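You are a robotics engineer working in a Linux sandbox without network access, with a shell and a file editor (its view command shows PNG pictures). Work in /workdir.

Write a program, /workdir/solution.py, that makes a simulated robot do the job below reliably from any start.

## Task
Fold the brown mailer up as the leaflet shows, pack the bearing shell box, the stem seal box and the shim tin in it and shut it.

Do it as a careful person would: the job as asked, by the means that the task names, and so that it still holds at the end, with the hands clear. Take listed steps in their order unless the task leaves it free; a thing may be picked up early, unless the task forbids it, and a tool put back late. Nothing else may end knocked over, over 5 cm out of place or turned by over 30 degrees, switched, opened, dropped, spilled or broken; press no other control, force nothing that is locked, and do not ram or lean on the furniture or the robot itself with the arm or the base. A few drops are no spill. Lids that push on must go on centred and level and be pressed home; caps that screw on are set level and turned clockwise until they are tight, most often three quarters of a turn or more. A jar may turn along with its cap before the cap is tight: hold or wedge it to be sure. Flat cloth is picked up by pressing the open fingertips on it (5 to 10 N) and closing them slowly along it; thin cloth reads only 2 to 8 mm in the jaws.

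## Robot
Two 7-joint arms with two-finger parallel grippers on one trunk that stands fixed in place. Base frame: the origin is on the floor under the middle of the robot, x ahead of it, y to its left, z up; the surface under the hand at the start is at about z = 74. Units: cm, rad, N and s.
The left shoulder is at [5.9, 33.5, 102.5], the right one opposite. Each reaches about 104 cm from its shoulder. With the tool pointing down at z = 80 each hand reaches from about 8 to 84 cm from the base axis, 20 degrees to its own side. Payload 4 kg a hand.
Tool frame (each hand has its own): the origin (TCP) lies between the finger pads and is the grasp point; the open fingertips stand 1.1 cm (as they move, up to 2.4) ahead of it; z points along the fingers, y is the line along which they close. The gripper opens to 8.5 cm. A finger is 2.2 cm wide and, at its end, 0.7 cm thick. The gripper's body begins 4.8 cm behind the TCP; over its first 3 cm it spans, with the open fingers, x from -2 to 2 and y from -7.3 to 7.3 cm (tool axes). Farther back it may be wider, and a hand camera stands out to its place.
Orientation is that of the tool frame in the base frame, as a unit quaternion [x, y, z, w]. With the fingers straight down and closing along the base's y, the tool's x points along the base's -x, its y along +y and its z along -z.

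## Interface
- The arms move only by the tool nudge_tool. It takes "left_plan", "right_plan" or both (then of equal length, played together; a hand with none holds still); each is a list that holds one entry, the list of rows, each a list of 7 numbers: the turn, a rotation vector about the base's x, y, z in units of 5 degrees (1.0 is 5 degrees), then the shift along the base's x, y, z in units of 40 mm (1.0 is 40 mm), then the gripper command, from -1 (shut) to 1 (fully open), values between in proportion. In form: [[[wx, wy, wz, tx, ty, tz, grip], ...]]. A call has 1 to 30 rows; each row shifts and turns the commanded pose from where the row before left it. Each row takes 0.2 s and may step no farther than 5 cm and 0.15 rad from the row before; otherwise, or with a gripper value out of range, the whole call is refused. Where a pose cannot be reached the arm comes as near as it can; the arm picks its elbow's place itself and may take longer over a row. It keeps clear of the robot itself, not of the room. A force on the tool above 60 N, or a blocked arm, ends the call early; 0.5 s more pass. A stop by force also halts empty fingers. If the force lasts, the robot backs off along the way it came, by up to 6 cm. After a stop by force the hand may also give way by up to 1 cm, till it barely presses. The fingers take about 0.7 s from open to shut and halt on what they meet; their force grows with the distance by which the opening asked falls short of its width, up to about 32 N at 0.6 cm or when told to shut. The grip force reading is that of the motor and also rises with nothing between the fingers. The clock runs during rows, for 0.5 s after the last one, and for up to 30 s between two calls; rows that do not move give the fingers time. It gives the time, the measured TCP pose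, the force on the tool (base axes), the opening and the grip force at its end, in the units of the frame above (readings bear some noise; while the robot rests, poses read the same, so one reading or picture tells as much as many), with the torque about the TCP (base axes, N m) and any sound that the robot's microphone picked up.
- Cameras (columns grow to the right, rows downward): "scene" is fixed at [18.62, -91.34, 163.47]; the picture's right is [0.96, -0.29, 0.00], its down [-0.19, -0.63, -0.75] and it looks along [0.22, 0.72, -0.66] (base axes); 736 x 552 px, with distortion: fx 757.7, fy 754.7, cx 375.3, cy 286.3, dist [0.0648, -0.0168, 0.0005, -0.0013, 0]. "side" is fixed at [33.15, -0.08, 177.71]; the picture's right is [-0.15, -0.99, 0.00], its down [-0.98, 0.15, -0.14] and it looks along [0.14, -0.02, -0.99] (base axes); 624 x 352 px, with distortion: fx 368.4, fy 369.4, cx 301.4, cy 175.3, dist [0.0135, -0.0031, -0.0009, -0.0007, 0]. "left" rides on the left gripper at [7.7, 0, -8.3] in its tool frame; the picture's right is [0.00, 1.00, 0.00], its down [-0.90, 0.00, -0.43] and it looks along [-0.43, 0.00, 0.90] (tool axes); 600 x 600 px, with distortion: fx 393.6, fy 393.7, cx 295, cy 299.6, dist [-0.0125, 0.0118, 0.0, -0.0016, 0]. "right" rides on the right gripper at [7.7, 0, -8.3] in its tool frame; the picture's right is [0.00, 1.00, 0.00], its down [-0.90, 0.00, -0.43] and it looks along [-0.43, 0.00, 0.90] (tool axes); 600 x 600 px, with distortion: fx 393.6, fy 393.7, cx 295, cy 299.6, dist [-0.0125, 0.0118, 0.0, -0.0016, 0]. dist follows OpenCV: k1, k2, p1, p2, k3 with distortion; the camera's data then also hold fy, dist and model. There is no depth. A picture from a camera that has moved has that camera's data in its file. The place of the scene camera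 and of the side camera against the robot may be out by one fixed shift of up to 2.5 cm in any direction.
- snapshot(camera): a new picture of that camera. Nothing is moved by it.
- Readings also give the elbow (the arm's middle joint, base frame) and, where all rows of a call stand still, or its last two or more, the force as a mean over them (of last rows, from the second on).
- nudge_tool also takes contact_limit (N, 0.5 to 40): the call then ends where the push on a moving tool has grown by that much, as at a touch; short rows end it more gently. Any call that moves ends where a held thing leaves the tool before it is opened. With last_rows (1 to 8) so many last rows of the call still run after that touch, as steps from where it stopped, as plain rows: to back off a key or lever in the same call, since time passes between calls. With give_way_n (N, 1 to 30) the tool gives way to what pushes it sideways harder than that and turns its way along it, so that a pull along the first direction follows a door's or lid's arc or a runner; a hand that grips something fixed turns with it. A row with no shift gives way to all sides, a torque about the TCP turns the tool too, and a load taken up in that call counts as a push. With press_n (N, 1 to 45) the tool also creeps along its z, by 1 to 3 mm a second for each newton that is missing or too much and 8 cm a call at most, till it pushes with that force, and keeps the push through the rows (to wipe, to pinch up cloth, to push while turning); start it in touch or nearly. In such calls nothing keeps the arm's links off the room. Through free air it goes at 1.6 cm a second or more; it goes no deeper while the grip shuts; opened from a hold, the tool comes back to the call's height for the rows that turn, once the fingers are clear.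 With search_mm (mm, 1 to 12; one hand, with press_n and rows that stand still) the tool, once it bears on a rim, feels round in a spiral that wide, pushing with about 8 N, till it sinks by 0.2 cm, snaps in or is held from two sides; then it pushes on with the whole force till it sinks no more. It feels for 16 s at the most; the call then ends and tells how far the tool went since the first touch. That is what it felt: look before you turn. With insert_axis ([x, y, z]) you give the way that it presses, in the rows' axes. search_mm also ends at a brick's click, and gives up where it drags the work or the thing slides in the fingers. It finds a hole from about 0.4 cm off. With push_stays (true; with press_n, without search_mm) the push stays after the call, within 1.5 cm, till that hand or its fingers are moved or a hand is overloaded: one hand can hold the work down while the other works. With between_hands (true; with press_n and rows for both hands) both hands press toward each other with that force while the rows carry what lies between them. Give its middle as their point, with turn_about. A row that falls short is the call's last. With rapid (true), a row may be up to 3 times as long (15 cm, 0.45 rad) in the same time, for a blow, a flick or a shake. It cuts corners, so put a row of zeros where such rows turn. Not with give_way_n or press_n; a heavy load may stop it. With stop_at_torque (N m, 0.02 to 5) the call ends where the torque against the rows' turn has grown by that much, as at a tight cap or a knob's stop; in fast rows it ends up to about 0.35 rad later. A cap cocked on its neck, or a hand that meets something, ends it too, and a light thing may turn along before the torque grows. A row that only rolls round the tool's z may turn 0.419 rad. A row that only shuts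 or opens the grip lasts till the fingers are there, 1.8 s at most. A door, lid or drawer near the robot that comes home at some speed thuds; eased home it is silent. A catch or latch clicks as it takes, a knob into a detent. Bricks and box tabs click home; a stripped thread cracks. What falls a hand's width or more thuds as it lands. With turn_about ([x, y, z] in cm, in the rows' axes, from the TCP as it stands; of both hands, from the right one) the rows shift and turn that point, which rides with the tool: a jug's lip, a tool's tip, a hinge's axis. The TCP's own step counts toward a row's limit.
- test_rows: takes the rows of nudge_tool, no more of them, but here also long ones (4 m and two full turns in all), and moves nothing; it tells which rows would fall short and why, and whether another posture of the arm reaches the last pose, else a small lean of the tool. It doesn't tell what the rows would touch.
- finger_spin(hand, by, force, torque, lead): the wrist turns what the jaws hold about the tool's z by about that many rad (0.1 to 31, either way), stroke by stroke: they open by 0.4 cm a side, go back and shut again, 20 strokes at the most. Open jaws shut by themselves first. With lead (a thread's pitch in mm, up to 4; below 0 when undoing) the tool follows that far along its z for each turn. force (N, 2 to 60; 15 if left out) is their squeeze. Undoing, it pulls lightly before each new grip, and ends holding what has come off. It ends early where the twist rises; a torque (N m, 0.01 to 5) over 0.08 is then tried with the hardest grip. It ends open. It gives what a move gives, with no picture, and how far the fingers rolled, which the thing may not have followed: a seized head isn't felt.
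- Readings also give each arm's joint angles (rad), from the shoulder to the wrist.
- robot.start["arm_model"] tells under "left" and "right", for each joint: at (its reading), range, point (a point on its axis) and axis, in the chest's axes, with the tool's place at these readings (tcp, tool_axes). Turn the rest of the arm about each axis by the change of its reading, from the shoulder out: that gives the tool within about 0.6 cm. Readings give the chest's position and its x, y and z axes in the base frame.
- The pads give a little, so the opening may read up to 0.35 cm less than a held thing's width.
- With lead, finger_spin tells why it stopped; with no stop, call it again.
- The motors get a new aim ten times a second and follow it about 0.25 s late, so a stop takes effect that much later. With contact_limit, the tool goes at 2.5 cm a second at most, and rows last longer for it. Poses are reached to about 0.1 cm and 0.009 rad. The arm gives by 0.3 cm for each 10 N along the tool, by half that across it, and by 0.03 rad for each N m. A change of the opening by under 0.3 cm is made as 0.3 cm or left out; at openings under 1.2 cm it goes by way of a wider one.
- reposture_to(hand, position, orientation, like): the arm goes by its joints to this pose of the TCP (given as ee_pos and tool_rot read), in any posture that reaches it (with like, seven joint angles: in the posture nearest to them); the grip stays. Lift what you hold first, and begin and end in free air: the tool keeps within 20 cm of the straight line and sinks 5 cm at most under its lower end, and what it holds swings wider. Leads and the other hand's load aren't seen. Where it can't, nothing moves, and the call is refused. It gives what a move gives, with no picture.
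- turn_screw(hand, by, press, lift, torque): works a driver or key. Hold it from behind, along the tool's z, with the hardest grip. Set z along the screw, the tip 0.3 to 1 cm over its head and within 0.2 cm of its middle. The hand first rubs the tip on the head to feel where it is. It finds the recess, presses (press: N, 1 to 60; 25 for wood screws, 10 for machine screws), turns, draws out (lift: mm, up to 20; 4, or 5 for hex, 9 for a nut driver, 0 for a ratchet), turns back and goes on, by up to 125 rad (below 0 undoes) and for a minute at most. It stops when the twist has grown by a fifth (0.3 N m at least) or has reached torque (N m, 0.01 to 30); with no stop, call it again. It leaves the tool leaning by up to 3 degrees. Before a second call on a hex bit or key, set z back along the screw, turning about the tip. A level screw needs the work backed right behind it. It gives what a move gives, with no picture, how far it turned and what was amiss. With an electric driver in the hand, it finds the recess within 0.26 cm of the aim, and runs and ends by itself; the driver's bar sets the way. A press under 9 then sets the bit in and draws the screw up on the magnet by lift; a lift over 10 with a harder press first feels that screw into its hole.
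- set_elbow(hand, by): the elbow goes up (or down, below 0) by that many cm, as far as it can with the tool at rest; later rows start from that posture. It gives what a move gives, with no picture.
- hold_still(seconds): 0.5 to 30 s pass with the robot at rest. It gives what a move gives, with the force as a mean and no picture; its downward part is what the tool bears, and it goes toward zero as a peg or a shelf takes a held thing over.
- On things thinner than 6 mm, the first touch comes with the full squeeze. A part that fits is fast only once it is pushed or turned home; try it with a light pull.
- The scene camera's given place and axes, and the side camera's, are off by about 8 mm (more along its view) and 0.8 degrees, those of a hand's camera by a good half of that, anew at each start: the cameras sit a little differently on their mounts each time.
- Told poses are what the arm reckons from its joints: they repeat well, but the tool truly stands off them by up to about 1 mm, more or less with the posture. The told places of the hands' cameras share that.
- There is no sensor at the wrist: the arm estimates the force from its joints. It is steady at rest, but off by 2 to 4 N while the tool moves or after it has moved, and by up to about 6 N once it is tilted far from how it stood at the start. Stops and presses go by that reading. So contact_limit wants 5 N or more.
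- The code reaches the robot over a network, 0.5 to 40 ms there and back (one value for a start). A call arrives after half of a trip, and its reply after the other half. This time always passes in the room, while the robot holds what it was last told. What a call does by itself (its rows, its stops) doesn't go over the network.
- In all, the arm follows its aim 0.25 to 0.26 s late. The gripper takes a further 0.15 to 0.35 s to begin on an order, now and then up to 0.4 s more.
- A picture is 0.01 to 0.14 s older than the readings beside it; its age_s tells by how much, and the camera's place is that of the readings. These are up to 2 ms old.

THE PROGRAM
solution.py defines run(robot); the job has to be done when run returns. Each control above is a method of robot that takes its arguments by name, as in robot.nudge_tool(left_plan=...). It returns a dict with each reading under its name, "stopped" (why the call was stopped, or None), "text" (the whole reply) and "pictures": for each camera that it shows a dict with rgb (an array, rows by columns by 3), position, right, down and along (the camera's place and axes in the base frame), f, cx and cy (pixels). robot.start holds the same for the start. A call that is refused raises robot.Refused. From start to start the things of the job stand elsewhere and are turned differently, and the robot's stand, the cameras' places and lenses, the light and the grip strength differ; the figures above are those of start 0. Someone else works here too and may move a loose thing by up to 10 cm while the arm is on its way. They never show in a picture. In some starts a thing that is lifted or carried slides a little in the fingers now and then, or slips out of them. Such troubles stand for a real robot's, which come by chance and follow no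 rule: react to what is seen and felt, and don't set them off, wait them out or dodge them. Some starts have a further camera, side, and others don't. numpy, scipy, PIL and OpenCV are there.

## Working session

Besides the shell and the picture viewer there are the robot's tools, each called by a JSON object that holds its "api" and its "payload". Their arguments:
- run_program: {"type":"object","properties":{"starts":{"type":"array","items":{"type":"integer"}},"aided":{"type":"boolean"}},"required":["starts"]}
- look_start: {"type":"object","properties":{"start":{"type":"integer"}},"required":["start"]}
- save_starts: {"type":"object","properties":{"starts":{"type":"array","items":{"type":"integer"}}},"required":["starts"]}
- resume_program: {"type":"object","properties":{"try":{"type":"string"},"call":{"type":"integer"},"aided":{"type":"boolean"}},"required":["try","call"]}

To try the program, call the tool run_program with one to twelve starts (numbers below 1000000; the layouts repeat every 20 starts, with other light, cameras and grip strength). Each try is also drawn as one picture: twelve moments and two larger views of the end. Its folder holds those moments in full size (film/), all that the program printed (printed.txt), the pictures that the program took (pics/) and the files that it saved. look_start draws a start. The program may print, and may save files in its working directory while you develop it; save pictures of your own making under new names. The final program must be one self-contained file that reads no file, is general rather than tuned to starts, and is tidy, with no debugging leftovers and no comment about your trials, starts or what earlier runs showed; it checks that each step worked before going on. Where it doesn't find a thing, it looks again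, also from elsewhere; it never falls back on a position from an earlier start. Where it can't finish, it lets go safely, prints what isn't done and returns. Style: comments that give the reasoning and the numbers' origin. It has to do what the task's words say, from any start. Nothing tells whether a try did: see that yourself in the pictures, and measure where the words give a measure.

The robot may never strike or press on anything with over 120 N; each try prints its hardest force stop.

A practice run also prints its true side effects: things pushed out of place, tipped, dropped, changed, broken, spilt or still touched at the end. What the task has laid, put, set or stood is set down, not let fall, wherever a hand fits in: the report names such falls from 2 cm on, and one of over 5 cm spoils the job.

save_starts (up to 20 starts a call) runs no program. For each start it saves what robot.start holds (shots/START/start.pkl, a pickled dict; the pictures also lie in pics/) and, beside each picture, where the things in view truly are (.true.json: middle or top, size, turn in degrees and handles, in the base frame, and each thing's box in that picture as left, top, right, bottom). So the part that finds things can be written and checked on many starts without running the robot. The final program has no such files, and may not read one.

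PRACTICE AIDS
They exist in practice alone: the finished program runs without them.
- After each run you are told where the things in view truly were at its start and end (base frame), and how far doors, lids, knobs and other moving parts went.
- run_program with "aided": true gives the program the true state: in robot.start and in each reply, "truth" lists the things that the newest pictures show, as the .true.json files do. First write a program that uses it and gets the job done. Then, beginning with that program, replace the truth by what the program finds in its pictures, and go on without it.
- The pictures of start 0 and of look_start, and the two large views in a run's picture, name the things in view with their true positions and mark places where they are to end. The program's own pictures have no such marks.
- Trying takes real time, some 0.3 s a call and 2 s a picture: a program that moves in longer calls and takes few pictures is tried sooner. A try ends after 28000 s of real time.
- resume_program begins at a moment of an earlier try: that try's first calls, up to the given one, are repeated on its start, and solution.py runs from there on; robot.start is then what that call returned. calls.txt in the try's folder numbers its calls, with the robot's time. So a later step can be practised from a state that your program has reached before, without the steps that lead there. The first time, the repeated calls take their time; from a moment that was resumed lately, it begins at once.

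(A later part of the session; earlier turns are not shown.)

View /workdir/dev/a.png

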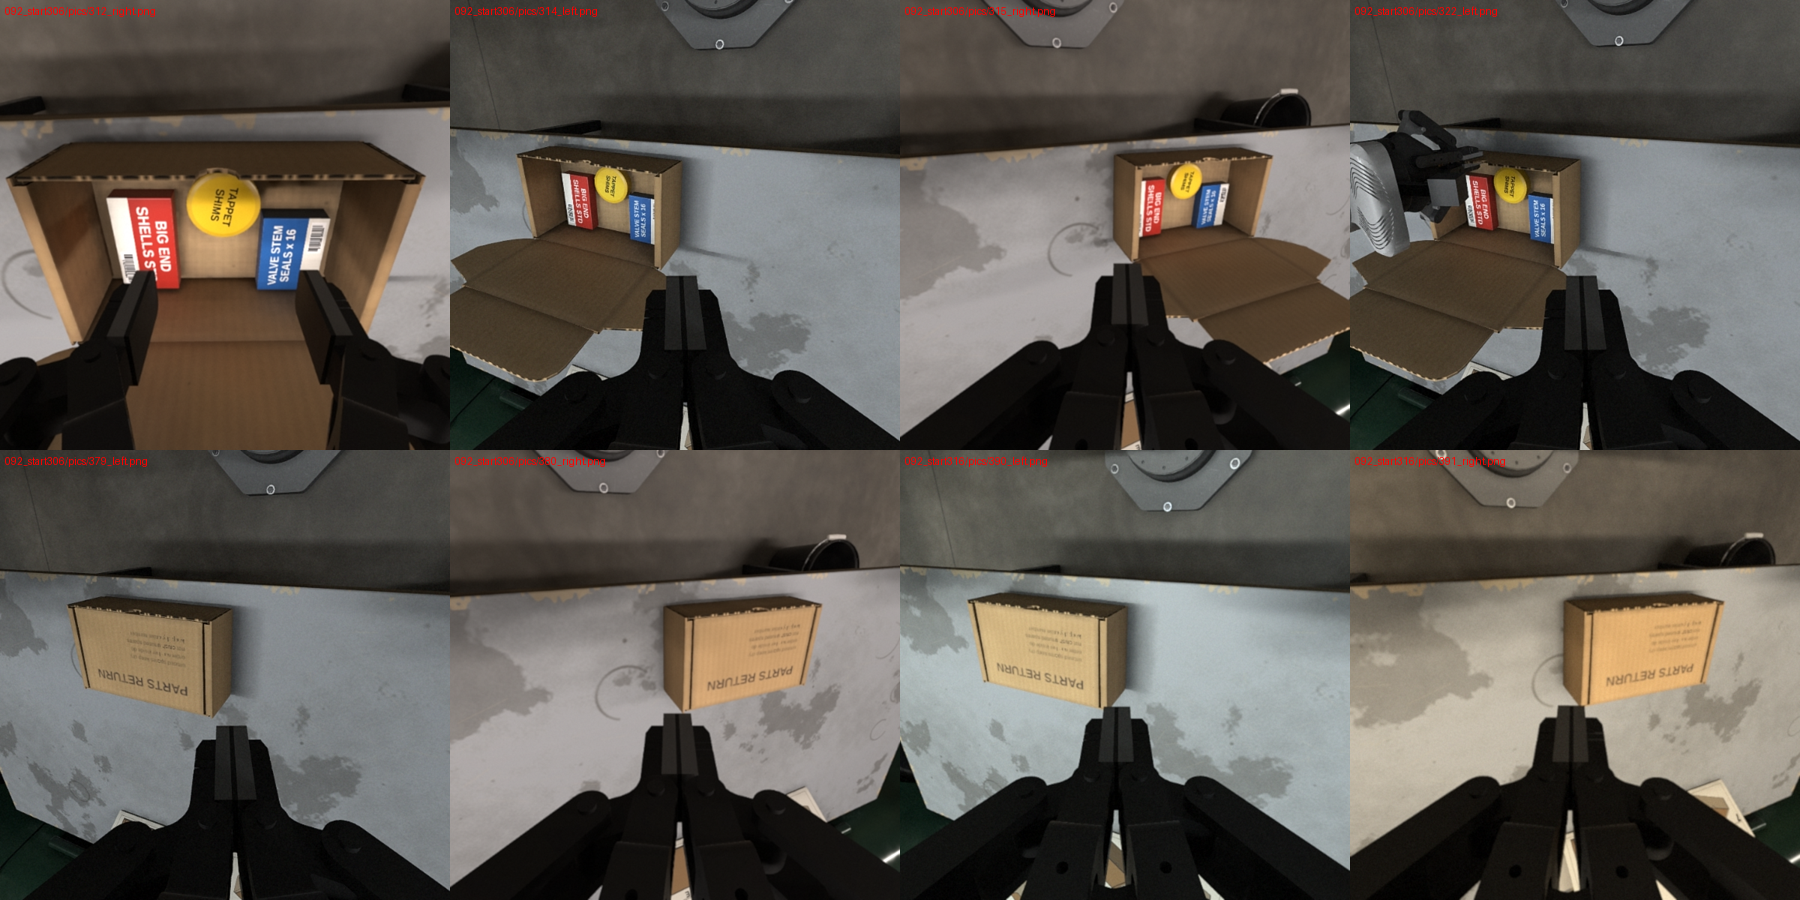

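{"api": "run_program", "payload": {"starts": [300,301,304,310,312,314,315,317,318,319]}}

```text
start 300: the program ran to its end; ended at 699 s after 335 calls; force stops 0; side effects: none; picture: runs/093_start300/film.png
truly, at the start (base frame, cm): brown mailer middle [40.8, 1.9, 74.1], turned -105.0 degrees; bearing shell box middle [54.2, -35.5, 74.8], turned 176.0 degrees; brown mailer inside top [41.2, 1.8, 74.3], turned -105.0 degrees; stem seal box middle [51.6, 41.5, 74.8], turned 164.0 degrees; shim tin middle [65.1, -21.5, 74.8], turned -136.0 degrees; brown mailer left back ear middle [53.2, 11.9, 74.1], turned to 0.0 degrees (shut 90.0, open 0.0); brown mailer left wall top middle [45.2, 18.9, 74.1], turned to 0.0 degrees (shut 90.0, open 0.0); brown mailer left outer wall middle [44.3, 15.3, 74.1], turned to 0.0 degrees (shut 90.0, open 0.0); brown mailer left inner wall middle [46.1, 22.5, 74.1], turned to 0.0 degrees (shut 90.0, open 0.0); brown mailer right back ear middle [46.7, -12.8, 74.1], turned to 0.0 degrees (shut 90.0, open 0.0); brown mailer right lid wing middle [56.3, -14.3, 74.1], turned to 0.0 degrees (shut 90.0, open 0.0); brown mailer left lid wing middle [62.2, 8.5, 74.1], turned to 0.0 degrees (shut 90.0, open 0.0); brown mailer right inner wall middle [35.4, -18.7, 74.1], turned to 0.0 degrees (shut 90.0, open 0.0); brown mailer right wall top middle [36.4, -15.1, 74.1], turned to 0.0 degrees (shut 90.0, open 0.0); brown mailer right outer wall middle [37.3, -11.4, 74.1], turned to 0.0 degrees (shut 90.0, open 0.0); brown mailer back wall middle [50.1, -0.5, 74.1], turned to -0.0 degrees (shut 90.0, open 0.0)
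truly, at the end (base frame, cm): brown mailer middle [45.6, 1.8, 74.1], turned -91.0 degrees; bearing shell box middle [46.8, -4.2, 75.1], turned -179.0 degrees; brown mailer inside top [46.0, 1.8, 74.3], turned -91.0 degrees; stem seal box middle [48.1, 7.7, 75.1], turned -1.0 degrees; shim tin middle [43.6, 2.3, 75.1], turned -129.0 degrees; brown mailer right wall top middle [45.4, -8.2, 81.1], turned to 89.6 degrees (shut 90.0, open 0.0); brown mailer left wall top middle [45.7, 11.8, 81.0], turned to 91.8 degrees (shut 90.0, open 0.0); brown mailer left front ear middle [42.3, 11.9, 77.5], turned to 89.5 degrees (shut 90.0, open 0.0); brown mailer right front ear middle [42.0, -8.1, 77.5], turned to 89.5 degrees (shut 90.0, open 0.0); brown mailer right lid wing middle [45.4, -7.3, 78.4], turned to 91.6 degrees (shut 90.0, open 0.0); brown mailer left lid wing middle [45.7, 11.0, 78.4], turned to 91.5 degrees (shut 90.0, open 0.0); brown mailer right outer wall middle [45.4, -8.5, 77.6], turned to 89.6 degrees (shut 90.0, open 0.0); brown mailer left outer wall middle [45.7, 12.2, 77.6], turned to 89.6 degrees (shut 90.0, open 0.0); brown mailer right inner wall middle [45.4, -7.8, 77.7], turned to 89.8 degrees (shut 90.0, open 0.0); brown mailer left inner wall middle [45.7, 11.5, 77.6], turned to 87.6 degrees (shut 90.0, open 0.0); brown mailer right back ear middle [48.7, -8.2, 77.4], turned to 89.6 degrees (shut 90.0, open 0.0)
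truly, parts that move: brown mailer left back ear turns from 90 (shut) to 0 (open) degrees: 0 at the start, -36 to 146.2 on the way, 89.6 at the end; brown mailer left wall top turns from 90 (shut) to 0 (open) degrees: 0 at the start, 0 to 98.3 on the way, 91.8 at the end; brown mailer left outer wall turns from 90 (shut) to 0 (open) degrees: 0 at the start, 0 to 90.4 on the way, 89.6 at the end; brown mailer left inner wall turns from 90 (shut) to 0 (open) degrees: 0 at the start, 0 to 109.7 on the way, 87.6 at the end; brown mailer right back ear turns from 90 (shut) to 0 (open) degrees: 0 at the start, -19.7 to 147.7 on the way, 89.6 at the end; brown mailer right lid wing turns from 90 (shut) to 0 (open) degrees: 0 at the start, 0 to 157.8 on the way, 91.6 at the end; brown mailer left lid wing turns from 90 (shut) to 0 (open) degrees: 0 at the start, -10.1 to 158.1 on the way, 91.5 at the end; brown mailer right inner wall turns from 90 (shut) to 0 (open) degrees: 0 at the start, 0 to 107.7 on the way, 89.8 at the end
The mailer is folded, packed and shut.

start 301: the program ran to its end; ended at 751 s after 371 calls; force stops 0; side effects: none; picture: runs/093_start301/film.png
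truly, at the start (base frame, cm): brown mailer middle [55.2, -7.3, 74.1], turned -87.0 degrees; bearing shell box middle [67.4, -33.8, 74.8], turned -107.0 degrees; brown mailer inside top [55.6, -7.3, 74.3], turned -87.0 degrees; stem seal box middle [85.7, 18.1, 74.8], turned -107.0 degrees; shim tin middle [55.0, -38.8, 74.8], turned -100.0 degrees; brown mailer right inner wall middle [56.3, -28.6, 74.1], turned to 0.0 degrees (shut 90.0, open 0.0); brown mailer right wall top middle [56.1, -24.9, 74.1], turned to 0.0 degrees (shut 90.0, open 0.0); brown mailer right outer wall middle [55.9, -21.1, 74.1], turned to 0.0 degrees (shut 90.0, open 0.0); brown mailer right front ear middle [46.4, -20.5, 74.1], turned to -0.0 degrees (shut 90.0, open 0.0); brown mailer left front ear middle [45.1, 5.0, 74.1], turned to -0.0 degrees (shut 90.0, open 0.0); brown mailer left wall top middle [54.3, 10.3, 74.1], turned to 0.0 degrees (shut 90.0, open 0.0); brown mailer left outer wall middle [54.5, 6.5, 74.1], turned to 0.0 degrees (shut 90.0, open 0.0); brown mailer left inner wall middle [54.1, 14.0, 74.1], turned to 0.0 degrees (shut 90.0, open 0.0); brown mailer right back ear middle [65.3, -19.5, 74.1], turned to 0.0 degrees (shut 90.0, open 0.0); brown mailer front wall middle [45.6, -7.8, 74.1], turned to 0.0 degrees (shut 90.0, open 0.0); brown mailer left back ear middle [64.0, 5.9, 74.1], turned to 0.0 degrees (shut 90.0, open 0.0)
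truly, at the end (base frame, cm): brown mailer middle [53.9, -8.2, 74.1], turned -92.0 degrees; bearing shell box middle [54.8, -13.8, 75.1], turned 1.0 degrees; brown mailer inside top [54.3, -8.2, 74.3], turned -92.0 degrees; stem seal box middle [56.5, -2.6, 75.1], turned 178.0 degrees; shim tin middle [51.8, -7.8, 75.1], turned -83.0 degrees; brown mailer right wall top middle [53.6, -18.2, 81.0], turned to 92.7 degrees (shut 90.0, open 0.0); brown mailer left wall top middle [54.2, 1.8, 81.1], turned to 88.0 degrees (shut 90.0, open 0.0); brown mailer right front ear middle [50.2, -18.1, 77.5], turned to 89.5 degrees (shut 90.0, open 0.0); brown mailer left front ear middle [50.8, 1.9, 77.5], turned to 89.5 degrees (shut 90.0, open 0.0); brown mailer right lid wing middle [53.7, -17.2, 78.4], turned to 93.6 degrees (shut 90.0, open 0.0); brown mailer left lid wing middle [54.2, 1.0, 78.4], turned to 91.0 degrees (shut 90.0, open 0.0); brown mailer right outer wall middle [53.6, -18.5, 77.6], turned to 89.6 degrees (shut 90.0, open 0.0); brown mailer left outer wall middle [54.3, 2.2, 77.6], turned to 89.6 degrees (shut 90.0, open 0.0); brown mailer right inner wall middle [53.6, -17.8, 77.6], turned to 86.7 degrees (shut 90.0, open 0.0); brown mailer left inner wall middle [54.2, 1.4, 77.7], turned to 91.4 degrees (shut 90.0, open 0.0); brown mailer right back ear middle [57.0, -18.3, 77.4], turned to 89.6 degrees (shut 90.0, open 0.0)
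truly, parts that move: brown mailer right inner wall turns from 90 (shut) to 0 (open) degrees: 0 at the start, 0 to 99.1 on the way, 86.7 at the end; brown mailer right wall top turns from 90 (shut) to 0 (open) degrees: 0 at the start, 0 to 99.6 on the way, 92.7 at the end; brown mailer right outer wall turns from 90 (shut) to 0 (open) degrees: 0 at the start, 0 to 90.5 on the way, 89.6 at the end; brown mailer right front ear turns from 90 (shut) to 0 (open) degrees: -0 at the start, -11.2 to 161.2 on the way, 89.5 at the end; brown mailer left front ear turns from 90 (shut) to 0 (open) degrees: -0 at the start, -11.2 to 144.6 on the way, 89.5 at the end; brown mailer left wall top turns from 90 (shut) to 0 (open) degrees: 0 at the start, 0 to 92.6 on the way, 88 at the end; brown mailer left outer wall turns from 90 (shut) to 0 (open) degrees: 0 at the start, 0 to 90.4 on the way, 89.6 at the end; brown mailer left inner wall turns from 90 (shut) to 0 (open) degrees: 0 at the start, 0 to 109.4 on the way, 91.4 at the end
While packing the shim tin: the shim tin has been moved too near the mailer.
The mailer is folded, packed and shut.

start 304: the program ran to its end; ended at 753 s after 364 calls; force stops 0; side effects: none; picture: runs/093_start304/film.png
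truly, at the start (base frame, cm): brown mailer middle [52.8, -15.2, 74.1], turned -69.0 degrees; bearing shell box middle [54.2, -48.3, 74.8], turned 100.0 degrees; brown mailer inside top [53.2, -15.1, 74.3], turned -69.0 degrees; stem seal box middle [67.7, 14.2, 74.8], turned 71.0 degrees; shim tin middle [47.3, -36.9, 74.8], turned 134.0 degrees; brown mailer left wall top middle [46.4, 1.1, 74.1], turned to 0.0 degrees (shut 90.0, open 0.0); brown mailer left inner wall middle [45.1, 4.6, 74.1], turned to 0.0 degrees (shut 90.0, open 0.0); brown mailer left outer wall middle [47.8, -2.4, 74.1], turned to 0.0 degrees (shut 90.0, open 0.0); brown mailer left front ear middle [39.3, -6.8, 74.1], turned to -0.0 degrees (shut 90.0, open 0.0); brown mailer left back ear middle [57.0, 0.1, 74.1], turned to 0.0 degrees (shut 90.0, open 0.0); brown mailer front wall middle [43.9, -18.7, 74.1], turned to 0.0 degrees (shut 90.0, open 0.0); brown mailer left lid wing middle [66.3, 2.6, 74.1], turned to 0.0 degrees (shut 90.0, open 0.0); brown mailer back wall middle [61.8, -11.8, 74.1], turned to -0.0 degrees (shut 90.0, open 0.0); brown mailer lid middle [70.5, -8.4, 74.1], turned to -0.0 degrees (shut 90.0, open 0.0); brown mailer right front ear middle [48.6, -30.6, 74.1], turned to -0.0 degrees (shut 90.0, open 0.0); brown mailer right inner wall middle [60.5, -35.1, 74.1], turned to 0.0 degrees (shut 90.0, open 0.0)
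truly, at the end (base frame, cm): brown mailer middle [49.1, -8.1, 74.1], turned -89.0 degrees; bearing shell box middle [50.7, -13.0, 75.1], turned -178.0 degrees; brown mailer inside top [49.5, -8.1, 74.3], turned -89.0 degrees; stem seal box middle [51.2, -1.9, 75.1], turned 1.0 degrees; shim tin middle [47.1, -7.5, 75.1], turned 160.0 degrees; brown mailer right wall top middle [49.3, -18.1, 81.1], turned to 89.7 degrees (shut 90.0, open 0.0); brown mailer left wall top middle [48.9, 1.9, 81.1], turned to 87.5 degrees (shut 90.0, open 0.0); brown mailer right front ear middle [45.9, -18.2, 77.5], turned to 89.5 degrees (shut 90.0, open 0.0); brown mailer right lid wing middle [49.3, -17.2, 78.4], turned to 92.2 degrees (shut 90.0, open 0.0); brown mailer left front ear middle [45.5, 1.9, 77.5], turned to 89.5 degrees (shut 90.0, open 0.0); brown mailer right outer wall middle [49.3, -18.4, 77.6], turned to 89.6 degrees (shut 90.0, open 0.0); brown mailer left lid wing middle [48.9, 1.1, 78.3], turned to 89.4 degrees (shut 90.0, open 0.0); brown mailer right inner wall middle [49.3, -17.7, 77.7], turned to 89.7 degrees (shut 90.0, open 0.0); brown mailer left outer wall middle [48.9, 2.3, 77.6], turned to 89.6 degrees (shut 90.0, open 0.0); brown mailer left inner wall middle [48.9, 1.6, 77.7], turned to 91.9 degrees (shut 90.0, open 0.0); brown mailer right back ear middle [52.6, -18.0, 77.4], turned to 89.6 degrees (shut 90.0, open 0.0)
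truly, parts that move: brown mailer left wall top turns from 90 (shut) to 0 (open) degrees: 0 at the start, 0 to 98.8 on the way, 87.5 at the end; brown mailer left inner wall turns from 90 (shut) to 0 (open) degrees: 0 at the start, 0 to 106.4 on the way, 91.9 at the end; brown mailer left outer wall turns from 90 (shut) to 0 (open) degrees: 0 at the start, 0 to 90.4 on the way, 89.6 at the end; brown mailer left front ear turns from 90 (shut) to 0 (open) degrees: -0 at the start, -9.9 to 145.7 on the way, 89.5 at the end; brown mailer left back ear turns from 90 (shut) to 0 (open) degrees: 0 at the start, -36.2 to 146.7 on the way, 89.6 at the end; brown mailer front wall turns from 90 (shut) to 0 (open) degrees: 0 at the start, 0 to 139.7 on the way, 89.3 at the end; brown mailer left lid wing turns from 90 (shut) to 0 (open) degrees: 0 at the start, -10.8 to 156.4 on the way, 89.4 at the end; brown mailer back wall turns from 90 (shut) to 0 (open) degrees: -0 at the start, -0.2 to 150.1 on the way, 91 at the end
The mailer is folded, packed and shut.

start 310: the program ran to its end; ended at 769 s after 371 calls; force stops 0; side effects: none; picture: runs/093_start310/film.png
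truly, at the start (base frame, cm): brown mailer middle [37.9, -15.1, 74.1], turned -75.0 degrees; bearing shell box middle [43.6, -42.1, 74.8], turned 7.0 degrees; brown mailer inside top [38.2, -15.0, 74.3], turned -75.0 degrees; stem seal box middle [53.8, 16.7, 74.8], turned -77.0 degrees; shim tin middle [32.9, -41.0, 74.8], turned 71.0 degrees; brown mailer left lid wing middle [53.2, 1.3, 74.1], turned to 0.0 degrees (shut 90.0, open 0.0); brown mailer left back ear middle [43.7, -0.3, 74.1], turned to 0.0 degrees (shut 90.0, open 0.0); brown mailer right inner wall middle [43.4, -35.7, 74.1], turned to 0.0 degrees (shut 90.0, open 0.0); brown mailer lid middle [56.2, -10.1, 74.1], turned to -0.0 degrees (shut 90.0, open 0.0); brown mailer tuck flap middle [65.0, -7.8, 74.1], turned to -0.0 degrees (shut 90.0, open 0.0); brown mailer back wall middle [47.1, -12.6, 74.1], turned to 0.0 degrees (shut 90.0, open 0.0); brown mailer right wall top middle [42.4, -32.1, 74.1], turned to 0.0 degrees (shut 90.0, open 0.0); brown mailer left outer wall middle [34.3, -1.8, 74.1], turned to 0.0 degrees (shut 90.0, open 0.0); brown mailer left wall top middle [33.3, 1.9, 74.1], turned to 0.0 degrees (shut 90.0, open 0.0); brown mailer left inner wall middle [32.3, 5.5, 74.1], turned to 0.0 degrees (shut 90.0, open 0.0); brown mailer right outer wall middle [41.4, -28.4, 74.1], turned to 0.0 degrees (shut 90.0, open 0.0)
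truly, at the end (base frame, cm): brown mailer middle [45.6, -8.2, 74.1], turned -90.0 degrees; bearing shell box middle [46.8, -14.1, 75.1], turned -179.0 degrees; brown mailer inside top [46.0, -8.2, 74.3], turned -90.0 degrees; stem seal box middle [48.0, -2.4, 75.1], turned 179.0 degrees; shim tin middle [43.6, -7.7, 75.1], turned 177.0 degrees; brown mailer right wall top middle [45.6, -18.2, 81.0], turned to 90.6 degrees (shut 90.0, open 0.0); brown mailer left wall top middle [45.6, 1.8, 81.1], turned to 89.0 degrees (shut 90.0, open 0.0); brown mailer right front ear middle [42.2, -18.2, 77.5], turned to 89.5 degrees (shut 90.0, open 0.0); brown mailer left front ear middle [42.2, 1.8, 77.5], turned to 89.5 degrees (shut 90.0, open 0.0); brown mailer right lid wing middle [45.7, -17.3, 78.4], turned to 93.1 degrees (shut 90.0, open 0.0); brown mailer left lid wing middle [45.6, 1.0, 78.4], turned to 90.1 degrees (shut 90.0, open 0.0); brown mailer right outer wall middle [45.6, -18.6, 77.6], turned to 89.6 degrees (shut 90.0, open 0.0); brown mailer left outer wall middle [45.6, 2.1, 77.6], turned to 89.6 degrees (shut 90.0, open 0.0); brown mailer right inner wall middle [45.6, -17.9, 77.6], turned to 88.8 degrees (shut 90.0, open 0.0); brown mailer left inner wall middle [45.6, 1.4, 77.7], turned to 90.4 degrees (shut 90.0, open 0.0); brown mailer right back ear middle [49.0, -18.2, 77.4], turned to 89.6 degrees (shut 90.0, open 0.0)
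truly, parts that move: brown mailer left lid wing turns from 90 (shut) to 0 (open) degrees: 0 at the start, -11.7 to 155.5 on the way, 90.1 at the end; brown mailer left back ear turns from 90 (shut) to 0 (open) degrees: 0 at the start, -35.7 to 147.5 on the way, 89.6 at the end; brown mailer right inner wall turns from 90 (shut) to 0 (open) degrees: 0 at the start, 0 to 107.2 on the way, 88.8 at the end; brown mailer lid turns from 90 (shut) to 0 (open) degrees: -0 at the start, -1.9 to 89.7 on the way, 89.7 at the end; brown mailer tuck flap turns from 90 (shut) to 0 (open) degrees: -0 at the start, -0 to 116.1 on the way, 90 at the end; brown mailer back wall turns from 90 (shut) to 0 (open) degrees: 0 at the start, -0.1 to 150 on the way, 91 at the end; brown mailer right wall top turns from 90 (shut) to 0 (open) degrees: 0 at the start, 0 to 99.8 on the way, 90.6 at the end; brown mailer left outer wall turns from 90 (shut) to 0 (open) degrees: 0 at the start, 0 to 90.4 on the way, 89.6 at the end
The mailer is folded, packed and shut.

start 312: the program ran to its end; ended at 62 s after 32 calls; force stops 0; side effects: none; picture: runs/093_start312/film.png
truly, at the start (base frame, cm): brown mailer middle [44.9, -22.4, 74.1], turned -97.0 degrees; bearing shell box middle [54.2, -45.9, 74.8], turned -30.0 degrees; brown mailer inside top [45.3, -22.4, 74.3], turned -97.0 degrees; stem seal box middle [58.2, 20.9, 74.8], turned 17.0 degrees; shim tin middle [63.5, -44.2, 74.8], turned 5.0 degrees; brown mailer right back ear middle [52.7, -36.2, 74.1], turned to 0.0 degrees (shut 90.0, open 0.0); brown mailer right inner wall middle [42.2, -43.5, 74.1], turned to 0.0 degrees (shut 90.0, open 0.0); brown mailer right wall top middle [42.7, -39.8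, 74.1], turned to 0.0 degrees (shut 90.0, open 0.0); brown mailer right lid wing middle [62.4, -36.5, 74.1], turned to 0.0 degrees (shut 90.0, open 0.0); brown mailer right outer wall middle [43.2, -36.1, 74.1], turned to 0.0 degrees (shut 90.0, open 0.0); brown mailer left inner wall middle [47.6, -1.2, 74.1], turned to 0.0 degrees (shut 90.0, open 0.0); brown mailer left wall top middle [47.2, -4.9, 74.1], turned to 0.0 degrees (shut 90.0, open 0.0); brown mailer left outer wall middle [46.7, -8.7, 74.1], turned to 0.0 degrees (shut 90.0, open 0.0); brown mailer left back ear middle [55.9, -10.9, 74.1], turned to 0.0 degrees (shut 90.0, open 0.0); brown mailer right front ear middle [33.9, -33.8, 74.1], turned to -0.0 degrees (shut 90.0, open 0.0); brown mailer back wall middle [54.5, -23.6, 74.1], turned to -0.0 degrees (shut 90.0, open 0.0)
truly, at the end (base frame, cm): brown mailer middle [44.9, -22.4, 74.1], turned -97.0 degrees; bearing shell box middle [54.2, -45.9, 74.8], turned -30.0 degrees; brown mailer inside top [45.3, -22.4, 74.3], turned -97.0 degrees; stem seal box middle [58.2, 20.9, 74.8], turned 17.0 degrees; shim tin middle [63.5, -44.2, 74.8], turned 5.0 degrees; brown mailer tuck flap middle [72.8, -25.9, 74.1], turned to -0.0 degrees (shut 90.0, open 0.0); brown mailer right lid wing middle [62.4, -36.5, 74.1], turned to 0.0 degrees (shut 90.0, open 0.0); brown mailer lid middle [63.8, -24.8, 74.1], turned to -0.0 degrees (shut 90.0, open 0.0); brown mailer right back ear middle [52.7, -36.2, 74.1], turned to 0.0 degrees (shut 90.0, open 0.0); mailer leaflet middle [90.2, -7.8, 87.3], turned -90.0 degrees; brown mailer back wall middle [54.5, -23.6, 74.1], turned to -0.0 degrees (shut 90.0, open 0.0); brown mailer left lid wing middle [65.4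, -13.1, 74.1], turned to 0.0 degrees (shut 90.0, open 0.0); brown mailer right outer wall middle [43.2, -36.1, 74.1], turned to 0.0 degrees (shut 90.0, open 0.0); brown mailer right wall top middle [42.7, -39.8, 74.1], turned to 0.0 degrees (shut 90.0, open 0.0)
truly, parts that move: brown mailer right back ear turns from 90 (shut) to 0 (open) degrees: 0 at the start, 0 to 0 on the way, 0 at the end; brown mailer right inner wall turns from 90 (shut) to 0 (open) degrees: 0 at the start, 0 to 0 on the way, 0 at the end; brown mailer right wall top turns from 90 (shut) to 0 (open) degrees: 0 at the start, 0 to 0 on the way, 0 at the end; brown mailer right lid wing turns from 90 (shut) to 0 (open) degrees: 0 at the start, 0 to 0 on the way, 0 at the end; brown mailer right outer wall turns from 90 (shut) to 0 (open) degrees: 0 at the start, 0 to 0 on the way, 0 at the end; brown mailer left inner wall turns from 90 (shut) to 0 (open) degrees: 0 at the start, 0 to 0 on the way, 0 at the end; brown mailer left wall top turns from 90 (shut) to 0 (open) degrees: 0 at the start, 0 to 0 on the way, 0 at the end; brown mailer left outer wall turns from 90 (shut) to 0 (open) degrees: 0 at the start, 0 to 0 on the way, 0 at the end
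While finding the blank and the three things: a pose was out of reach.
While finding the blank and the three things: a pose was out of reach.
While finding the blank and the three things: a pose was out of reach.
While finding the blank and the three things: a pose was out of reach.
While finding the blank and the three things: a pose was out of reach.
Not done: finding the blank and the three things; getting the bearing shell box out of the way; getting the stem seal box out of the way; getting the shim tin out of the way; raising the front wall; raising the back wall; squaring the mailer up; folding in the left ears; folding in the right ears; raising the left wall; raising the right wall; rolling in the left wall; rolling in the right wall; packing the bearing shell box; packing the stem seal box; packing the shim tin; folding the tuck flap and the left wing; folding the tuck flap and the right wing; shutting the lid.

start 314: the program ran to its end; ended at 807 s after 415 calls; force stops 0; side effects: none; picture: runs/093_start314/film.png
truly, at the start (base frame, cm): brown mailer middle [46.4, -3.1, 74.1], turned -99.0 degrees; bearing shell box middle [69.5, -24.4, 74.8], turned 64.0 degrees; brown mailer inside top [46.8, -3.2, 74.3], turned -99.0 degrees; stem seal box middle [70.6, 28.3, 74.8], turned -132.0 degrees; shim tin middle [73.0, -34.0, 74.8], turned -93.0 degrees; brown mailer right back ear middle [53.8, -17.2, 74.1], turned to 0.0 degrees (shut 90.0, open 0.0); brown mailer right wall top middle [43.7, -20.5, 74.1], turned to 0.0 degrees (shut 90.0, open 0.0); brown mailer right inner wall middle [43.1, -24.2, 74.1], turned to 0.0 degrees (shut 90.0, open 0.0); brown mailer right outer wall middle [44.2, -16.7, 74.1], turned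 to 0.0 degrees (shut 90.0, open 0.0); brown mailer right lid wing middle [63.4, -17.7, 74.1], turned to 0.0 degrees (shut 90.0, open 0.0); brown mailer right front ear middle [35.1, -14.2, 74.1], turned to -0.0 degrees (shut 90.0, open 0.0); brown mailer left wall top middle [49.1, 14.3, 74.1], turned to 0.0 degrees (shut 90.0, open 0.0); brown mailer left front ear middle [39.0, 11.0, 74.1], turned to -0.0 degrees (shut 90.0, open 0.0); brown mailer left outer wall middle [48.5, 10.5, 74.1], turned to 0.0 degrees (shut 90.0, open 0.0); brown mailer left inner wall middle [49.7, 18.0, 74.1], turned to 0.0 degrees (shut 90.0, open 0.0); brown mailer back wall middle [55.9, -4.6, 74.1], turned to -0.0 degrees (shut 90.0, open 0.0)
truly, at the end (base frame, cm): brown mailer middle [45.3, -3.2, 74.1], turned -90.0 degrees; bearing shell box middle [46.4, -9.0, 75.1], turned -179.0 degrees; brown mailer inside top [45.7, -3.2, 74.3], turned -90.0 degrees; stem seal box middle [47.6, 2.6, 75.1], turned -180.0 degrees; shim tin middle [43.0, -3.0, 75.1], turned -73.0 degrees; brown mailer right wall top middle [45.3, -13.2, 81.0], turned to 90.8 degrees (shut 90.0, open 0.0); brown mailer left wall top middle [45.3, 6.9, 81.1], turned to 84.0 degrees (shut 90.0, open 0.0); brown mailer right front ear middle [41.9, -13.2, 77.5], turned to 89.5 degrees (shut 90.0, open 0.0); brown mailer left front ear middle [41.9, 6.9, 77.5], turned to 89.5 degrees (shut 90.0, open 0.0); brown mailer right lid wing middle [45.3, -12.3, 78.4], turned to 91.7 degrees (shut 90.0, open 0.0); brown mailer left lid wing middle [45.3, 6.0, 78.4], turned to 91.0 degrees (shut 90.0, open 0.0); brown mailer right outer wall middle [45.3, -13.5, 77.6], turned to 89.6 degrees (shut 90.0, open 0.0);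 brown mailer left outer wall middle [45.3, 7.2, 77.6], turned to 89.6 degrees (shut 90.0, open 0.0); brown mailer right inner wall middle [45.3, -12.8, 77.6], turned to 88.6 degrees (shut 90.0, open 0.0); brown mailer left inner wall middle [45.3, 6.5, 77.7], turned to 95.4 degrees (shut 90.0, open 0.0); brown mailer right back ear middle [48.6, -13.2, 77.4], turned to 89.6 degrees (shut 90.0, open 0.0)
truly, parts that move: brown mailer right back ear turns from 90 (shut) to 0 (open) degrees: 0 at the start, -35 to 145.8 on the way, 89.6 at the end; brown mailer right wall top turns from 90 (shut) to 0 (open) degrees: 0 at the start, 0 to 99.6 on the way, 90.8 at the end; brown mailer right inner wall turns from 90 (shut) to 0 (open) degrees: 0 at the start, 0 to 108.3 on the way, 88.6 at the end; brown mailer right outer wall turns from 90 (shut) to 0 (open) degrees: 0 at the start, 0 to 90.5 on the way, 89.6 at the end; brown mailer right lid wing turns from 90 (shut) to 0 (open) degrees: 0 at the start, 0 to 158.1 on the way, 91.7 at the end; brown mailer right front ear turns from 90 (shut) to 0 (open) degrees: -0 at the start, -12.2 to 159 on the way, 89.5 at the end; brown mailer left wall top turns from 90 (shut) to 0 (open) degrees: 0 at the start, 0 to 87.3 on the way, 84 at the end; brown mailer left front ear turns from 90 (shut) to 0 (open) degrees: -0 at the start, -12.2 to 142.6 on the way, 89.5 at the end
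While raising the left wall: it did not hold.
While packing the stem seal box: the left hand lost what it held.
The mailer is folded, packed and shut.

start 315: the program ran to its end; ended at 735 s after 371 calls; force stops 0; side effects: none; picture: runs/093_start315/film.png
truly, at the start (base frame, cm): brown mailer middle [54.3, -0.3, 74.1], turned -117.0 degrees; bearing shell box middle [70.2, -27.5, 74.8], turned -124.0 degrees; brown mailer inside top [54.6, -0.4, 74.3], turned -117.0 degrees; stem seal box middle [72.4, 27.7, 74.8], turned -139.0 degrees; shim tin middle [69.1, -37.9, 74.8], turned 11.0 degrees; brown mailer right inner wall middle [44.7, -19.3, 74.1], turned to 0.0 degrees (shut 90.0, open 0.0); brown mailer right back ear middle [57.0, -15.9, 74.1], turned to 0.0 degrees (shut 90.0, open 0.0); brown mailer right lid wing middle [66.1, -19.3, 74.1], turned to 0.0 degrees (shut 90.0, open 0.0); brown mailer right wall top middle [46.4, -16.0, 74.1], turned to 0.0 degrees (shut 90.0, open 0.0); brown mailer right outer wall middle [48.1, -12.6, 74.1], turned to 0.0 degrees (shut 90.0, open 0.0); brown mailer left front ear middle [51.5, 15.4, 74.1], turned to -0.0 degrees (shut 90.0, open 0.0); brown mailer front wall middle [45.7, 4.0, 74.1], turned to 0.0 degrees (shut 90.0, open 0.0); brown mailer right front ear middle [40.1, -7.4, 74.1], turned to -0.0 degrees (shut 90.0, open 0.0); brown mailer back wall middle [62.9, -4.5, 74.1], turned to -0.0 degrees (shut 90.0, open 0.0); brown mailer lid middle [71.3, -8.8, 74.1], turned to -0.0 degrees (shut 90.0, open 0.0); brown mailer left outer wall middle [60.4, 12.1, 74.1], turned to 0.0 degrees (shut 90.0, open 0.0)
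truly, at the end (base frame, cm): brown mailer middle [48.9, -0.1, 74.1], turned -90.0 degrees; bearing shell box middle [49.9, -5.7, 75.1], turned 2.0 degrees; brown mailer inside top [49.3, -0.1, 74.3], turned -90.0 degrees; stem seal box middle [51.2, 5.5, 75.1], turned -180.0 degrees; shim tin middle [46.8, 0.2, 75.1], turned 34.0 degrees; brown mailer left wall top middle [48.9, 9.9, 81.1], turned to 88.3 degrees (shut 90.0, open 0.0); brown mailer right wall top middle [48.9, -10.2, 81.0], turned to 91.1 degrees (shut 90.0, open 0.0); brown mailer left front ear middle [45.4, 9.9, 77.5], turned to 89.5 degrees (shut 90.0, open 0.0); brown mailer right front ear middle [45.5, -10.2, 77.5], turned to 89.5 degrees (shut 90.0, open 0.0); brown mailer left lid wing middle [48.8, 9.0, 78.4], turned to 92.0 degrees (shut 90.0, open 0.0); brown mailer right lid wing middle [48.9, -9.3, 78.4], turned to 91.2 degrees (shut 90.0, open 0.0); brown mailer left outer wall middle [48.9, 10.2, 77.6], turned to 89.6 degrees (shut 90.0, open 0.0); brown mailer right outer wall middle [48.9, -10.5, 77.6], turned to 89.6 degrees (shut 90.0, open 0.0); brown mailer left inner wall middle [48.9, 9.5, 77.7], turned to 91.1 degrees (shut 90.0, open 0.0); brown mailer right inner wall middle [48.9, -9.8, 77.6], turned to 88.3 degrees (shut 90.0, open 0.0); brown mailer left back ear middle [52.2, 9.9, 77.4], turned to 89.6 degrees (shut 90.0, open 0.0)
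truly, parts that move: brown mailer right inner wall turns from 90 (shut) to 0 (open) degrees: 0 at the start, 0 to 109.1 on the way, 88.3 at the end; brown mailer right back ear turns from 90 (shut) to 0 (open) degrees: 0 at the start, -35.4 to 150.8 on the way, 89.6 at the end; brown mailer right lid wing turns from 90 (shut) to 0 (open) degrees: 0 at the start, 0 to 157.2 on the way, 91.2 at the end; brown mailer right wall top turns from 90 (shut) to 0 (open) degrees: 0 at the start, 0 to 99.9 on the way, 91.1 at the end; brown mailer right outer wall turns from 90 (shut) to 0 (open) degrees: 0 at the start, 0 to 90.4 on the way, 89.6 at the end; brown mailer left front ear turns from 90 (shut) to 0 (open) degrees: -0 at the start, -7.4 to 148.9 on the way, 89.5 at the end; brown mailer front wall turns from 90 (shut) to 0 (open) degrees: 0 at the start, 0 to 138.6 on the way, 89.2 at the end; brown mailer right front ear turns from 90 (shut) to 0 (open) degrees: -0 at the start, -7.4 to 154 on the way, 89.5 at the end
While packing the stem seal box: the left hand lost what it held.
The mailer is folded, packed and shut.

start 317: the program ran to its end; ended at 738 s after 350 calls; force stops 0; side effects: none; picture: runs/093_start317/film.png
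truly, at the start (base frame, cm): brown mailer middle [46.8, -8.3, 74.1], turned -110.0 degrees; bearing shell box middle [57.2, -41.1, 74.8], turned 148.0 degrees; brown mailer inside top [47.2, -8.4, 74.3], turned -110.0 degrees; stem seal box middle [67.5, 10.9, 74.8], turned 49.0 degrees; shim tin middle [70.3, -31.3, 74.8], turned 4.0 degrees; brown mailer left inner wall middle [53.9, 11.8, 74.1], turned to 0.0 degrees (shut 90.0, open 0.0); brown mailer left wall top middle [52.7, 8.3, 74.1], turned to 0.0 degrees (shut 90.0, open 0.0); brown mailer left outer wall middle [51.4, 4.7, 74.1], turned to 0.0 degrees (shut 90.0, open 0.0); brown mailer left front ear middle [42.1, 6.9, 74.1], turned to -0.0 degrees (shut 90.0, open 0.0); brown mailer left back ear middle [60.0, 0.5, 74.1], turned to 0.0 degrees (shut 90.0, open 0.0); brown mailer right inner wall middle [39.7, -28.4, 74.1], turned to 0.0 degrees (shut 90.0, open 0.0); brown mailer right wall top middle [40.9, -24.9, 74.1], turned to 0.0 degrees (shut 90.0, open 0.0); brown mailer right back ear middle [51.4, -23.5, 74.1], turned to 0.0 degrees (shut 90.0, open 0.0); brown mailer right outer wall middle [42.2, -21.3, 74.1], turned to 0.0 degrees (shut 90.0, open 0.0); brown mailer right lid wing middle [60.8, -25.8, 74.1], turned to 0.0 degrees (shut 90.0, open 0.0); brown mailer left lid wing middle [68.7, -3.6, 74.1], turned to 0.0 degrees (shut 90.0, open 0.0)
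truly, at the end (base frame, cm): brown mailer middle [44.9, -8.2, 74.1], turned -88.0 degrees; bearing shell box middle [46.6, -13.6, 75.1], turned -177.0 degrees; brown mailer inside top [45.3, -8.2, 74.3], turned -88.0 degrees; stem seal box middle [46.7, -2.5, 75.1], turned 2.0 degrees; shim tin middle [42.9, -7.8, 75.1], turned 24.0 degrees; brown mailer left wall top middle [44.6, 1.8, 81.1], turned to 88.9 degrees (shut 90.0, open 0.0); brown mailer right wall top middle [45.3, -18.2, 81.0], turned to 90.4 degrees (shut 90.0, open 0.0); brown mailer right front ear middle [41.8, -18.3, 77.5], turned to 89.5 degrees (shut 90.0, open 0.0); brown mailer left front ear middle [41.2, 1.7, 77.5], turned to 89.5 degrees (shut 90.0, open 0.0); brown mailer right lid wing middle [45.2, -17.3, 78.4], turned to 92.4 degrees (shut 90.0, open 0.0); brown mailer left lid wing middle [44.6, 0.9, 78.4], turned to 92.7 degrees (shut 90.0, open 0.0); brown mailer right outer wall middle [45.3, -18.6, 77.6], turned to 89.6 degrees (shut 90.0, open 0.0); brown mailer left outer wall middle [44.6, 2.1, 77.6], turned to 89.6 degrees (shut 90.0, open 0.0); brown mailer right inner wall middle [45.2, -17.8, 77.6], turned to 89.0 degrees (shut 90.0, open 0.0); brown mailer left inner wall middle [44.6, 1.4, 77.7], turned to 90.5 degrees (shut 90.0, open 0.0); brown mailer left back ear middle [47.9, 1.9, 77.4], turned to 89.6 degrees (shut 90.0, open 0.0)
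truly, parts that move: brown mailer left inner wall turns from 90 (shut) to 0 (open) degrees: 0 at the start, 0 to 109 on the way, 90.5 at the end; brown mailer left wall top turns from 90 (shut) to 0 (open) degrees: 0 at the start, 0 to 96.7 on the way, 88.9 at the end; brown mailer left outer wall turns from 90 (shut) to 0 (open) degrees: 0 at the start, 0 to 90.4 on the way, 89.6 at the end; brown mailer left front ear turns from 90 (shut) to 0 (open) degrees: -0 at the start, -14.4 to 144.1 on the way, 89.5 at the end; brown mailer left back ear turns from 90 (shut) to 0 (open) degrees: 0 at the start, -15.3 to 148.2 on the way, 89.6 at the end; brown mailer right inner wall turns from 90 (shut) to 0 (open) degrees: 0 at the start, 0 to 109.8 on the way, 89 at the end; brown mailer right wall top turns from 90 (shut) to 0 (open) degrees: 0 at the start, 0 to 99.4 on the way, 90.4 at the end; brown mailer right back ear turns from 90 (shut) to 0 (open) degrees: 0 at the start, -34.8 to 146.4 on the way, 89.5 at the end
The mailer is folded, packed and shut.

start 318: the program ran to its end; ended at 762 s after 368 calls; force stops 0; side effects: none; picture: runs/093_start318/film.png
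truly, at the start (base frame, cm): brown mailer middle [41.6, -7.9, 74.1], turned -65.0 degrees; bearing shell box middle [46.1, -35.5, 74.8], turned 16.0 degrees; brown mailer inside top [41.9, -7.7, 74.3], turned -65.0 degrees; stem seal box middle [35.7, 26.4, 74.8], turned -37.0 degrees; shim tin middle [60.5, -27.4, 74.8], turned 150.0 degrees; brown mailer right inner wall middle [50.7, -27.2, 74.1], turned to 0.0 degrees (shut 90.0, open 0.0); brown mailer right wall top middle [49.1, -23.8, 74.1], turned to 0.0 degrees (shut 90.0, open 0.0); brown mailer left lid wing middle [53.7, 10.9, 74.1], turned to 0.0 degrees (shut 90.0, open 0.0); brown mailer right outer wall middle [47.5, -20.4, 74.1], turned to 0.0 degrees (shut 90.0, open 0.0); brown mailer lid middle [58.8, 0.3, 74.1], turned to -0.0 degrees (shut 90.0, open 0.0); brown mailer left back ear middle [44.6, 7.7, 74.1], turned to 0.0 degrees (shut 90.0, open 0.0); brown mailer back wall middle [50.3, -3.8, 74.1], turned to -0.0 degrees (shut 90.0, open 0.0); brown mailer right front ear middle [38.5, -23.5, 74.1], turned to -0.0 degrees (shut 90.0, open 0.0); brown mailer tuck flap middle [67.0, 4.2, 74.1], turned to -0.0 degrees (shut 90.0, open 0.0); brown mailer right back ear middle [55.6, -15.4, 74.1], turned to 0.0 degrees (shut 90.0, open 0.0); brown mailer left outer wall middle [35.6, 4.5, 74.1], turned to 0.0 degrees (shut 90.0, open 0.0)
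truly, at the end (base frame, cm): brown mailer middle [45.8, -8.0, 74.1], turned -91.0 degrees; bearing shell box middle [47.0, -13.9, 75.1], turned -180.0 degrees; brown mailer inside top [46.2, -8.0, 74.3], turned -91.0 degrees; stem seal box middle [48.3, -2.4, 75.1], turned 180.0 degrees; shim tin middle [43.7, -7.8, 75.1], turned 164.0 degrees; brown mailer right wall top middle [45.6, -18.1, 81.0], turned to 90.7 degrees (shut 90.0, open 0.0); brown mailer left wall top middle [46.0, 2.0, 81.1], turned to 88.3 degrees (shut 90.0, open 0.0); brown mailer left front ear middle [42.5, 2.0, 77.5], turned to 89.5 degrees (shut 90.0, open 0.0); brown mailer right front ear middle [42.2, -18.0, 77.5], turned to 89.5 degrees (shut 90.0, open 0.0); brown mailer right lid wing middle [45.7, -17.1, 78.4], turned to 92.5 degrees (shut 90.0, open 0.0); brown mailer left lid wing middle [46.0, 1.0, 78.4], turned to 92.9 degrees (shut 90.0, open 0.0); brown mailer right outer wall middle [45.6, -18.4, 77.6], turned to 89.6 degrees (shut 90.0, open 0.0); brown mailer left outer wall middle [46.0, 2.3, 77.6], turned to 89.6 degrees (shut 90.0, open 0.0); brown mailer right inner wall middle [45.7, -17.7, 77.6], turned to 88.7 degrees (shut 90.0, open 0.0); brown mailer left inner wall middle [46.0, 1.6, 77.7], turned to 91.1 degrees (shut 90.0, open 0.0); brown mailer right back ear middle [49.0, -18.1, 77.4], turned to 89.6 degrees (shut 90.0, open 0.0)
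truly, parts that move: brown mailer right inner wall turns from 90 (shut) to 0 (open) degrees: 0 at the start, 0 to 109.1 on the way, 88.7 at the end; brown mailer right wall top turns from 90 (shut) to 0 (open) degrees: 0 at the start, 0 to 99.6 on the way, 90.7 at the end; brown mailer left lid wing turns from 90 (shut) to 0 (open) degrees: 0 at the start, -10.9 to 160.1 on the way, 92.9 at the end; brown mailer right outer wall turns from 90 (shut) to 0 (open) degrees: 0 at the start, 0 to 90.4 on the way, 89.6 at the end; brown mailer lid turns from 90 (shut) to 0 (open) degrees: -0 at the start, -0.4 to 89.3 on the way, 89.3 at the end; brown mailer left back ear turns from 90 (shut) to 0 (open) degrees: 0 at the start, -17.8 to 146.9 on the way, 89.6 at the end; brown mailer back wall turns from 90 (shut) to 0 (open) degrees: -0 at the start, -0.1 to 150.5 on the way, 91.1 at the end; brown mailer right front ear turns from 90 (shut) to 0 (open) degrees: -0 at the start, -11 to 160.2 on the way, 89.5 at the end
The mailer is folded, packed and shut.

start 319: the program ran to its end; ended at 710 s after 343 calls; force stops 0; side effects: none; picture: runs/093_start319/film.png
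truly, at the start (base frame, cm): brown mailer middle [45.2, -11.3, 74.1], turned -78.0 degrees; bearing shell box middle [51.6, -51.7, 74.8], turned -38.0 degrees; brown mailer inside top [45.6, -11.2, 74.3], turned -78.0 degrees; stem seal box middle [53.1, 18.0, 74.8], turned 118.0 degrees; shim tin middle [59.1, -38.4, 74.8], turned 107.0 degrees; brown mailer left back ear middle [51.9, 3.2, 74.1], turned to 0.0 degrees (shut 90.0, open 0.0); brown mailer left lid wing middle [61.5, 4.2, 74.1], turned to 0.0 degrees (shut 90.0, open 0.0); brown mailer left wall top middle [41.6, 5.9, 74.1], turned to 0.0 degrees (shut 90.0, open 0.0); brown mailer left inner wall middle [40.8, 9.6, 74.1], turned to 0.0 degrees (shut 90.0, open 0.0); brown mailer left outer wall middle [42.4, 2.2, 74.1], turned to 0.0 degrees (shut 90.0, open 0.0); brown mailer right inner wall middle [49.6, -32.1, 74.1], turned to 0.0 degrees (shut 90.0, open 0.0); brown mailer back wall middle [54.6, -9.3, 74.1], turned to -0.0 degrees (shut 90.0, open 0.0); brown mailer lid middle [63.9, -7.3, 74.1], turned to -0.0 degrees (shut 90.0, open 0.0); brown mailer right wall top middle [48.9, -28.5, 74.1], turned to 0.0 degrees (shut 90.0, open 0.0); brown mailer left front ear middle [33.3, -0.7, 74.1], turned to -0.0 degrees (shut 90.0, open 0.0); brown mailer tuck flap middle [72.7, -5.5, 74.1], turned to -0.0 degrees (shut 90.0, open 0.0)
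truly, at the end (base frame, cm): brown mailer middle [44.9, -8.0, 74.1], turned -89.0 degrees; bearing shell box middle [46.3, -14.0, 75.1], turned 4.0 degrees; brown mailer inside top [45.3, -8.0, 74.3], turned -89.0 degrees; stem seal box middle [47.2, -2.5, 75.1], turned 0.0 degrees; shim tin middle [43.0, -7.6, 75.1], turned 133.0 degrees; brown mailer right wall top middle [45.0, -18.0, 81.0], turned to 92.3 degrees (shut 90.0, open 0.0); brown mailer left wall top middle [44.8, 2.0, 81.1], turned to 89.8 degrees (shut 90.0, open 0.0); brown mailer right front ear middle [41.6, -18.1, 77.5], turned to 89.5 degrees (shut 90.0, open 0.0); brown mailer left front ear middle [41.4, 2.0, 77.5], turned to 89.5 degrees (shut 90.0, open 0.0); brown mailer right lid wing middle [45.0, -17.1, 78.4], turned to 91.9 degrees (shut 90.0, open 0.0); brown mailer left lid wing middle [44.8, 1.1, 78.4], turned to 92.6 degrees (shut 90.0, open 0.0); brown mailer right outer wall middle [45.0, -18.4, 77.6], turned to 89.6 degrees (shut 90.0, open 0.0); brown mailer left outer wall middle [44.8, 2.3, 77.6], turned to 89.6 degrees (shut 90.0, open 0.0); brown mailer right inner wall middle [45.0, -17.6, 77.6], turned to 87.1 degrees (shut 90.0, open 0.0); brown mailer left inner wall middle [44.8, 1.6, 77.7], turned to 89.6 degrees (shut 90.0, open 0.0); brown mailer right back ear middle [48.4, -18.0, 77.4], turned to 89.6 degrees (shut 90.0, open 0.0)
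truly, parts that move: brown mailer left back ear turns from 90 (shut) to 0 (open) degrees: 0 at the start, -35.7 to 148.9 on the way, 89.6 at the end; brown mailer left lid wing turns from 90 (shut) to 0 (open) degrees: 0 at the start, -11.1 to 160.3 on the way, 92.6 at the end; brown mailer left wall top turns from 90 (shut) to 0 (open) degrees: 0 at the start, 0 to 96.6 on the way, 89.8 at the end; brown mailer left inner wall turns from 90 (shut) to 0 (open) degrees: 0 at the start, 0 to 108 on the way, 89.6 at the end; brown mailer left outer wall turns from 90 (shut) to 0 (open) degrees: 0 at the start, 0 to 90.4 on the way, 89.6 at the end; brown mailer right inner wall turns from 90 (shut) to 0 (open) degrees: 0 at the start, 0 to 108.4 on the way, 87.1 at the end; brown mailer back wall turns from 90 (shut) to 0 (open) degrees: -0 at the start, -0.1 to 150.2 on the way, 91.1 at the end; brown mailer lid turns from 90 (shut) to 0 (open) degrees: -0 at the start, -1.5 to 89.9 on the way, 89.9 at the end
The mailer is folded, packed and shut.
```

```bash
cd /workdir; md5sum solution.py; cat runs/093_start312/calls.txt | cut -c1-260; ls runs/093_start312/pics; ls src dev; wc -l src/*
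```

```text
ba741f48befcf30d9876845da66a7318  solution.py
1 3.0 s reposture_to
2 18.4 s reposture_to
3 20.2 s nudge_tool
4 20.3 s snapshot
5 20.3 s snapshot
6 22.3 s nudge_tool
7 22.3 s snapshot
8 22.4 s snapshot
9 26.9 s nudge_tool
10 27.7 s nudge_tool
11 28.6 s nudge_tool
12 29.7 s nudge_tool
13 33.1 s nudge_tool
14 33.8 s nudge_tool
15 34.8 s nudge_tool
16 35.6 s nudge_tool
17 38.9 s nudge_tool
18 39.6 s nudge_tool
19 40.4 s nudge_tool
20 41.3 s nudge_tool
21 45.2 s nudge_tool
22 46.1 s nudge_tool
23 46.8 s nudge_tool
24 47.6 s nudge_tool
25 52.4 s nudge_tool
26 53.2 s nudge_tool
27 53.9 s nudge_tool
28 54.7 s nudge_tool
29 59.8 s nudge_tool
30 60.6 s nudge_tool
31 61.3 s nudge_tool
32 62.1 s nudge_tool
000_left.json
000_left.png
000_right.json
000_right.png
000_scene.json
000_scene.png
000_side.json
000_side.png
005_left.json
005_left.png
006_right.json
006_right.png
008_left.json
008_left.png
009_right.json
009_right.png
dev:
a.png
again.py
b.png
b_sight_stub.py
c_job_v1.py
c_job_v2.py
c_job_v3.py
c_job_v4.py
c_job_v5.py
c_job_v6.py
c_job_v7.py
common.py
drop.py
dry.py
dry0.txt
dry1.txt
dry2.py
dry3.py
edge.py
final.sh
fuzz.py
grip.py
kin.py
lay.py
lib0.py
lib1.py
log.sh
mk.sh
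off.py
ortho.py
scenes0.png
scenes1.png
sh2.py
sheet.py
src_v10
src_v11
src_v8
src_v9
st.py
sum.sh
summ.py
t1.py
top.py
top2.py

src:
a_motion.py
b_sight.py
c_job.py
z_dev.py
  286 src/a_motion.py
  467 src/b_sight.py
  868 src/c_job.py
  118 src/z_dev.py
 1739 total
```

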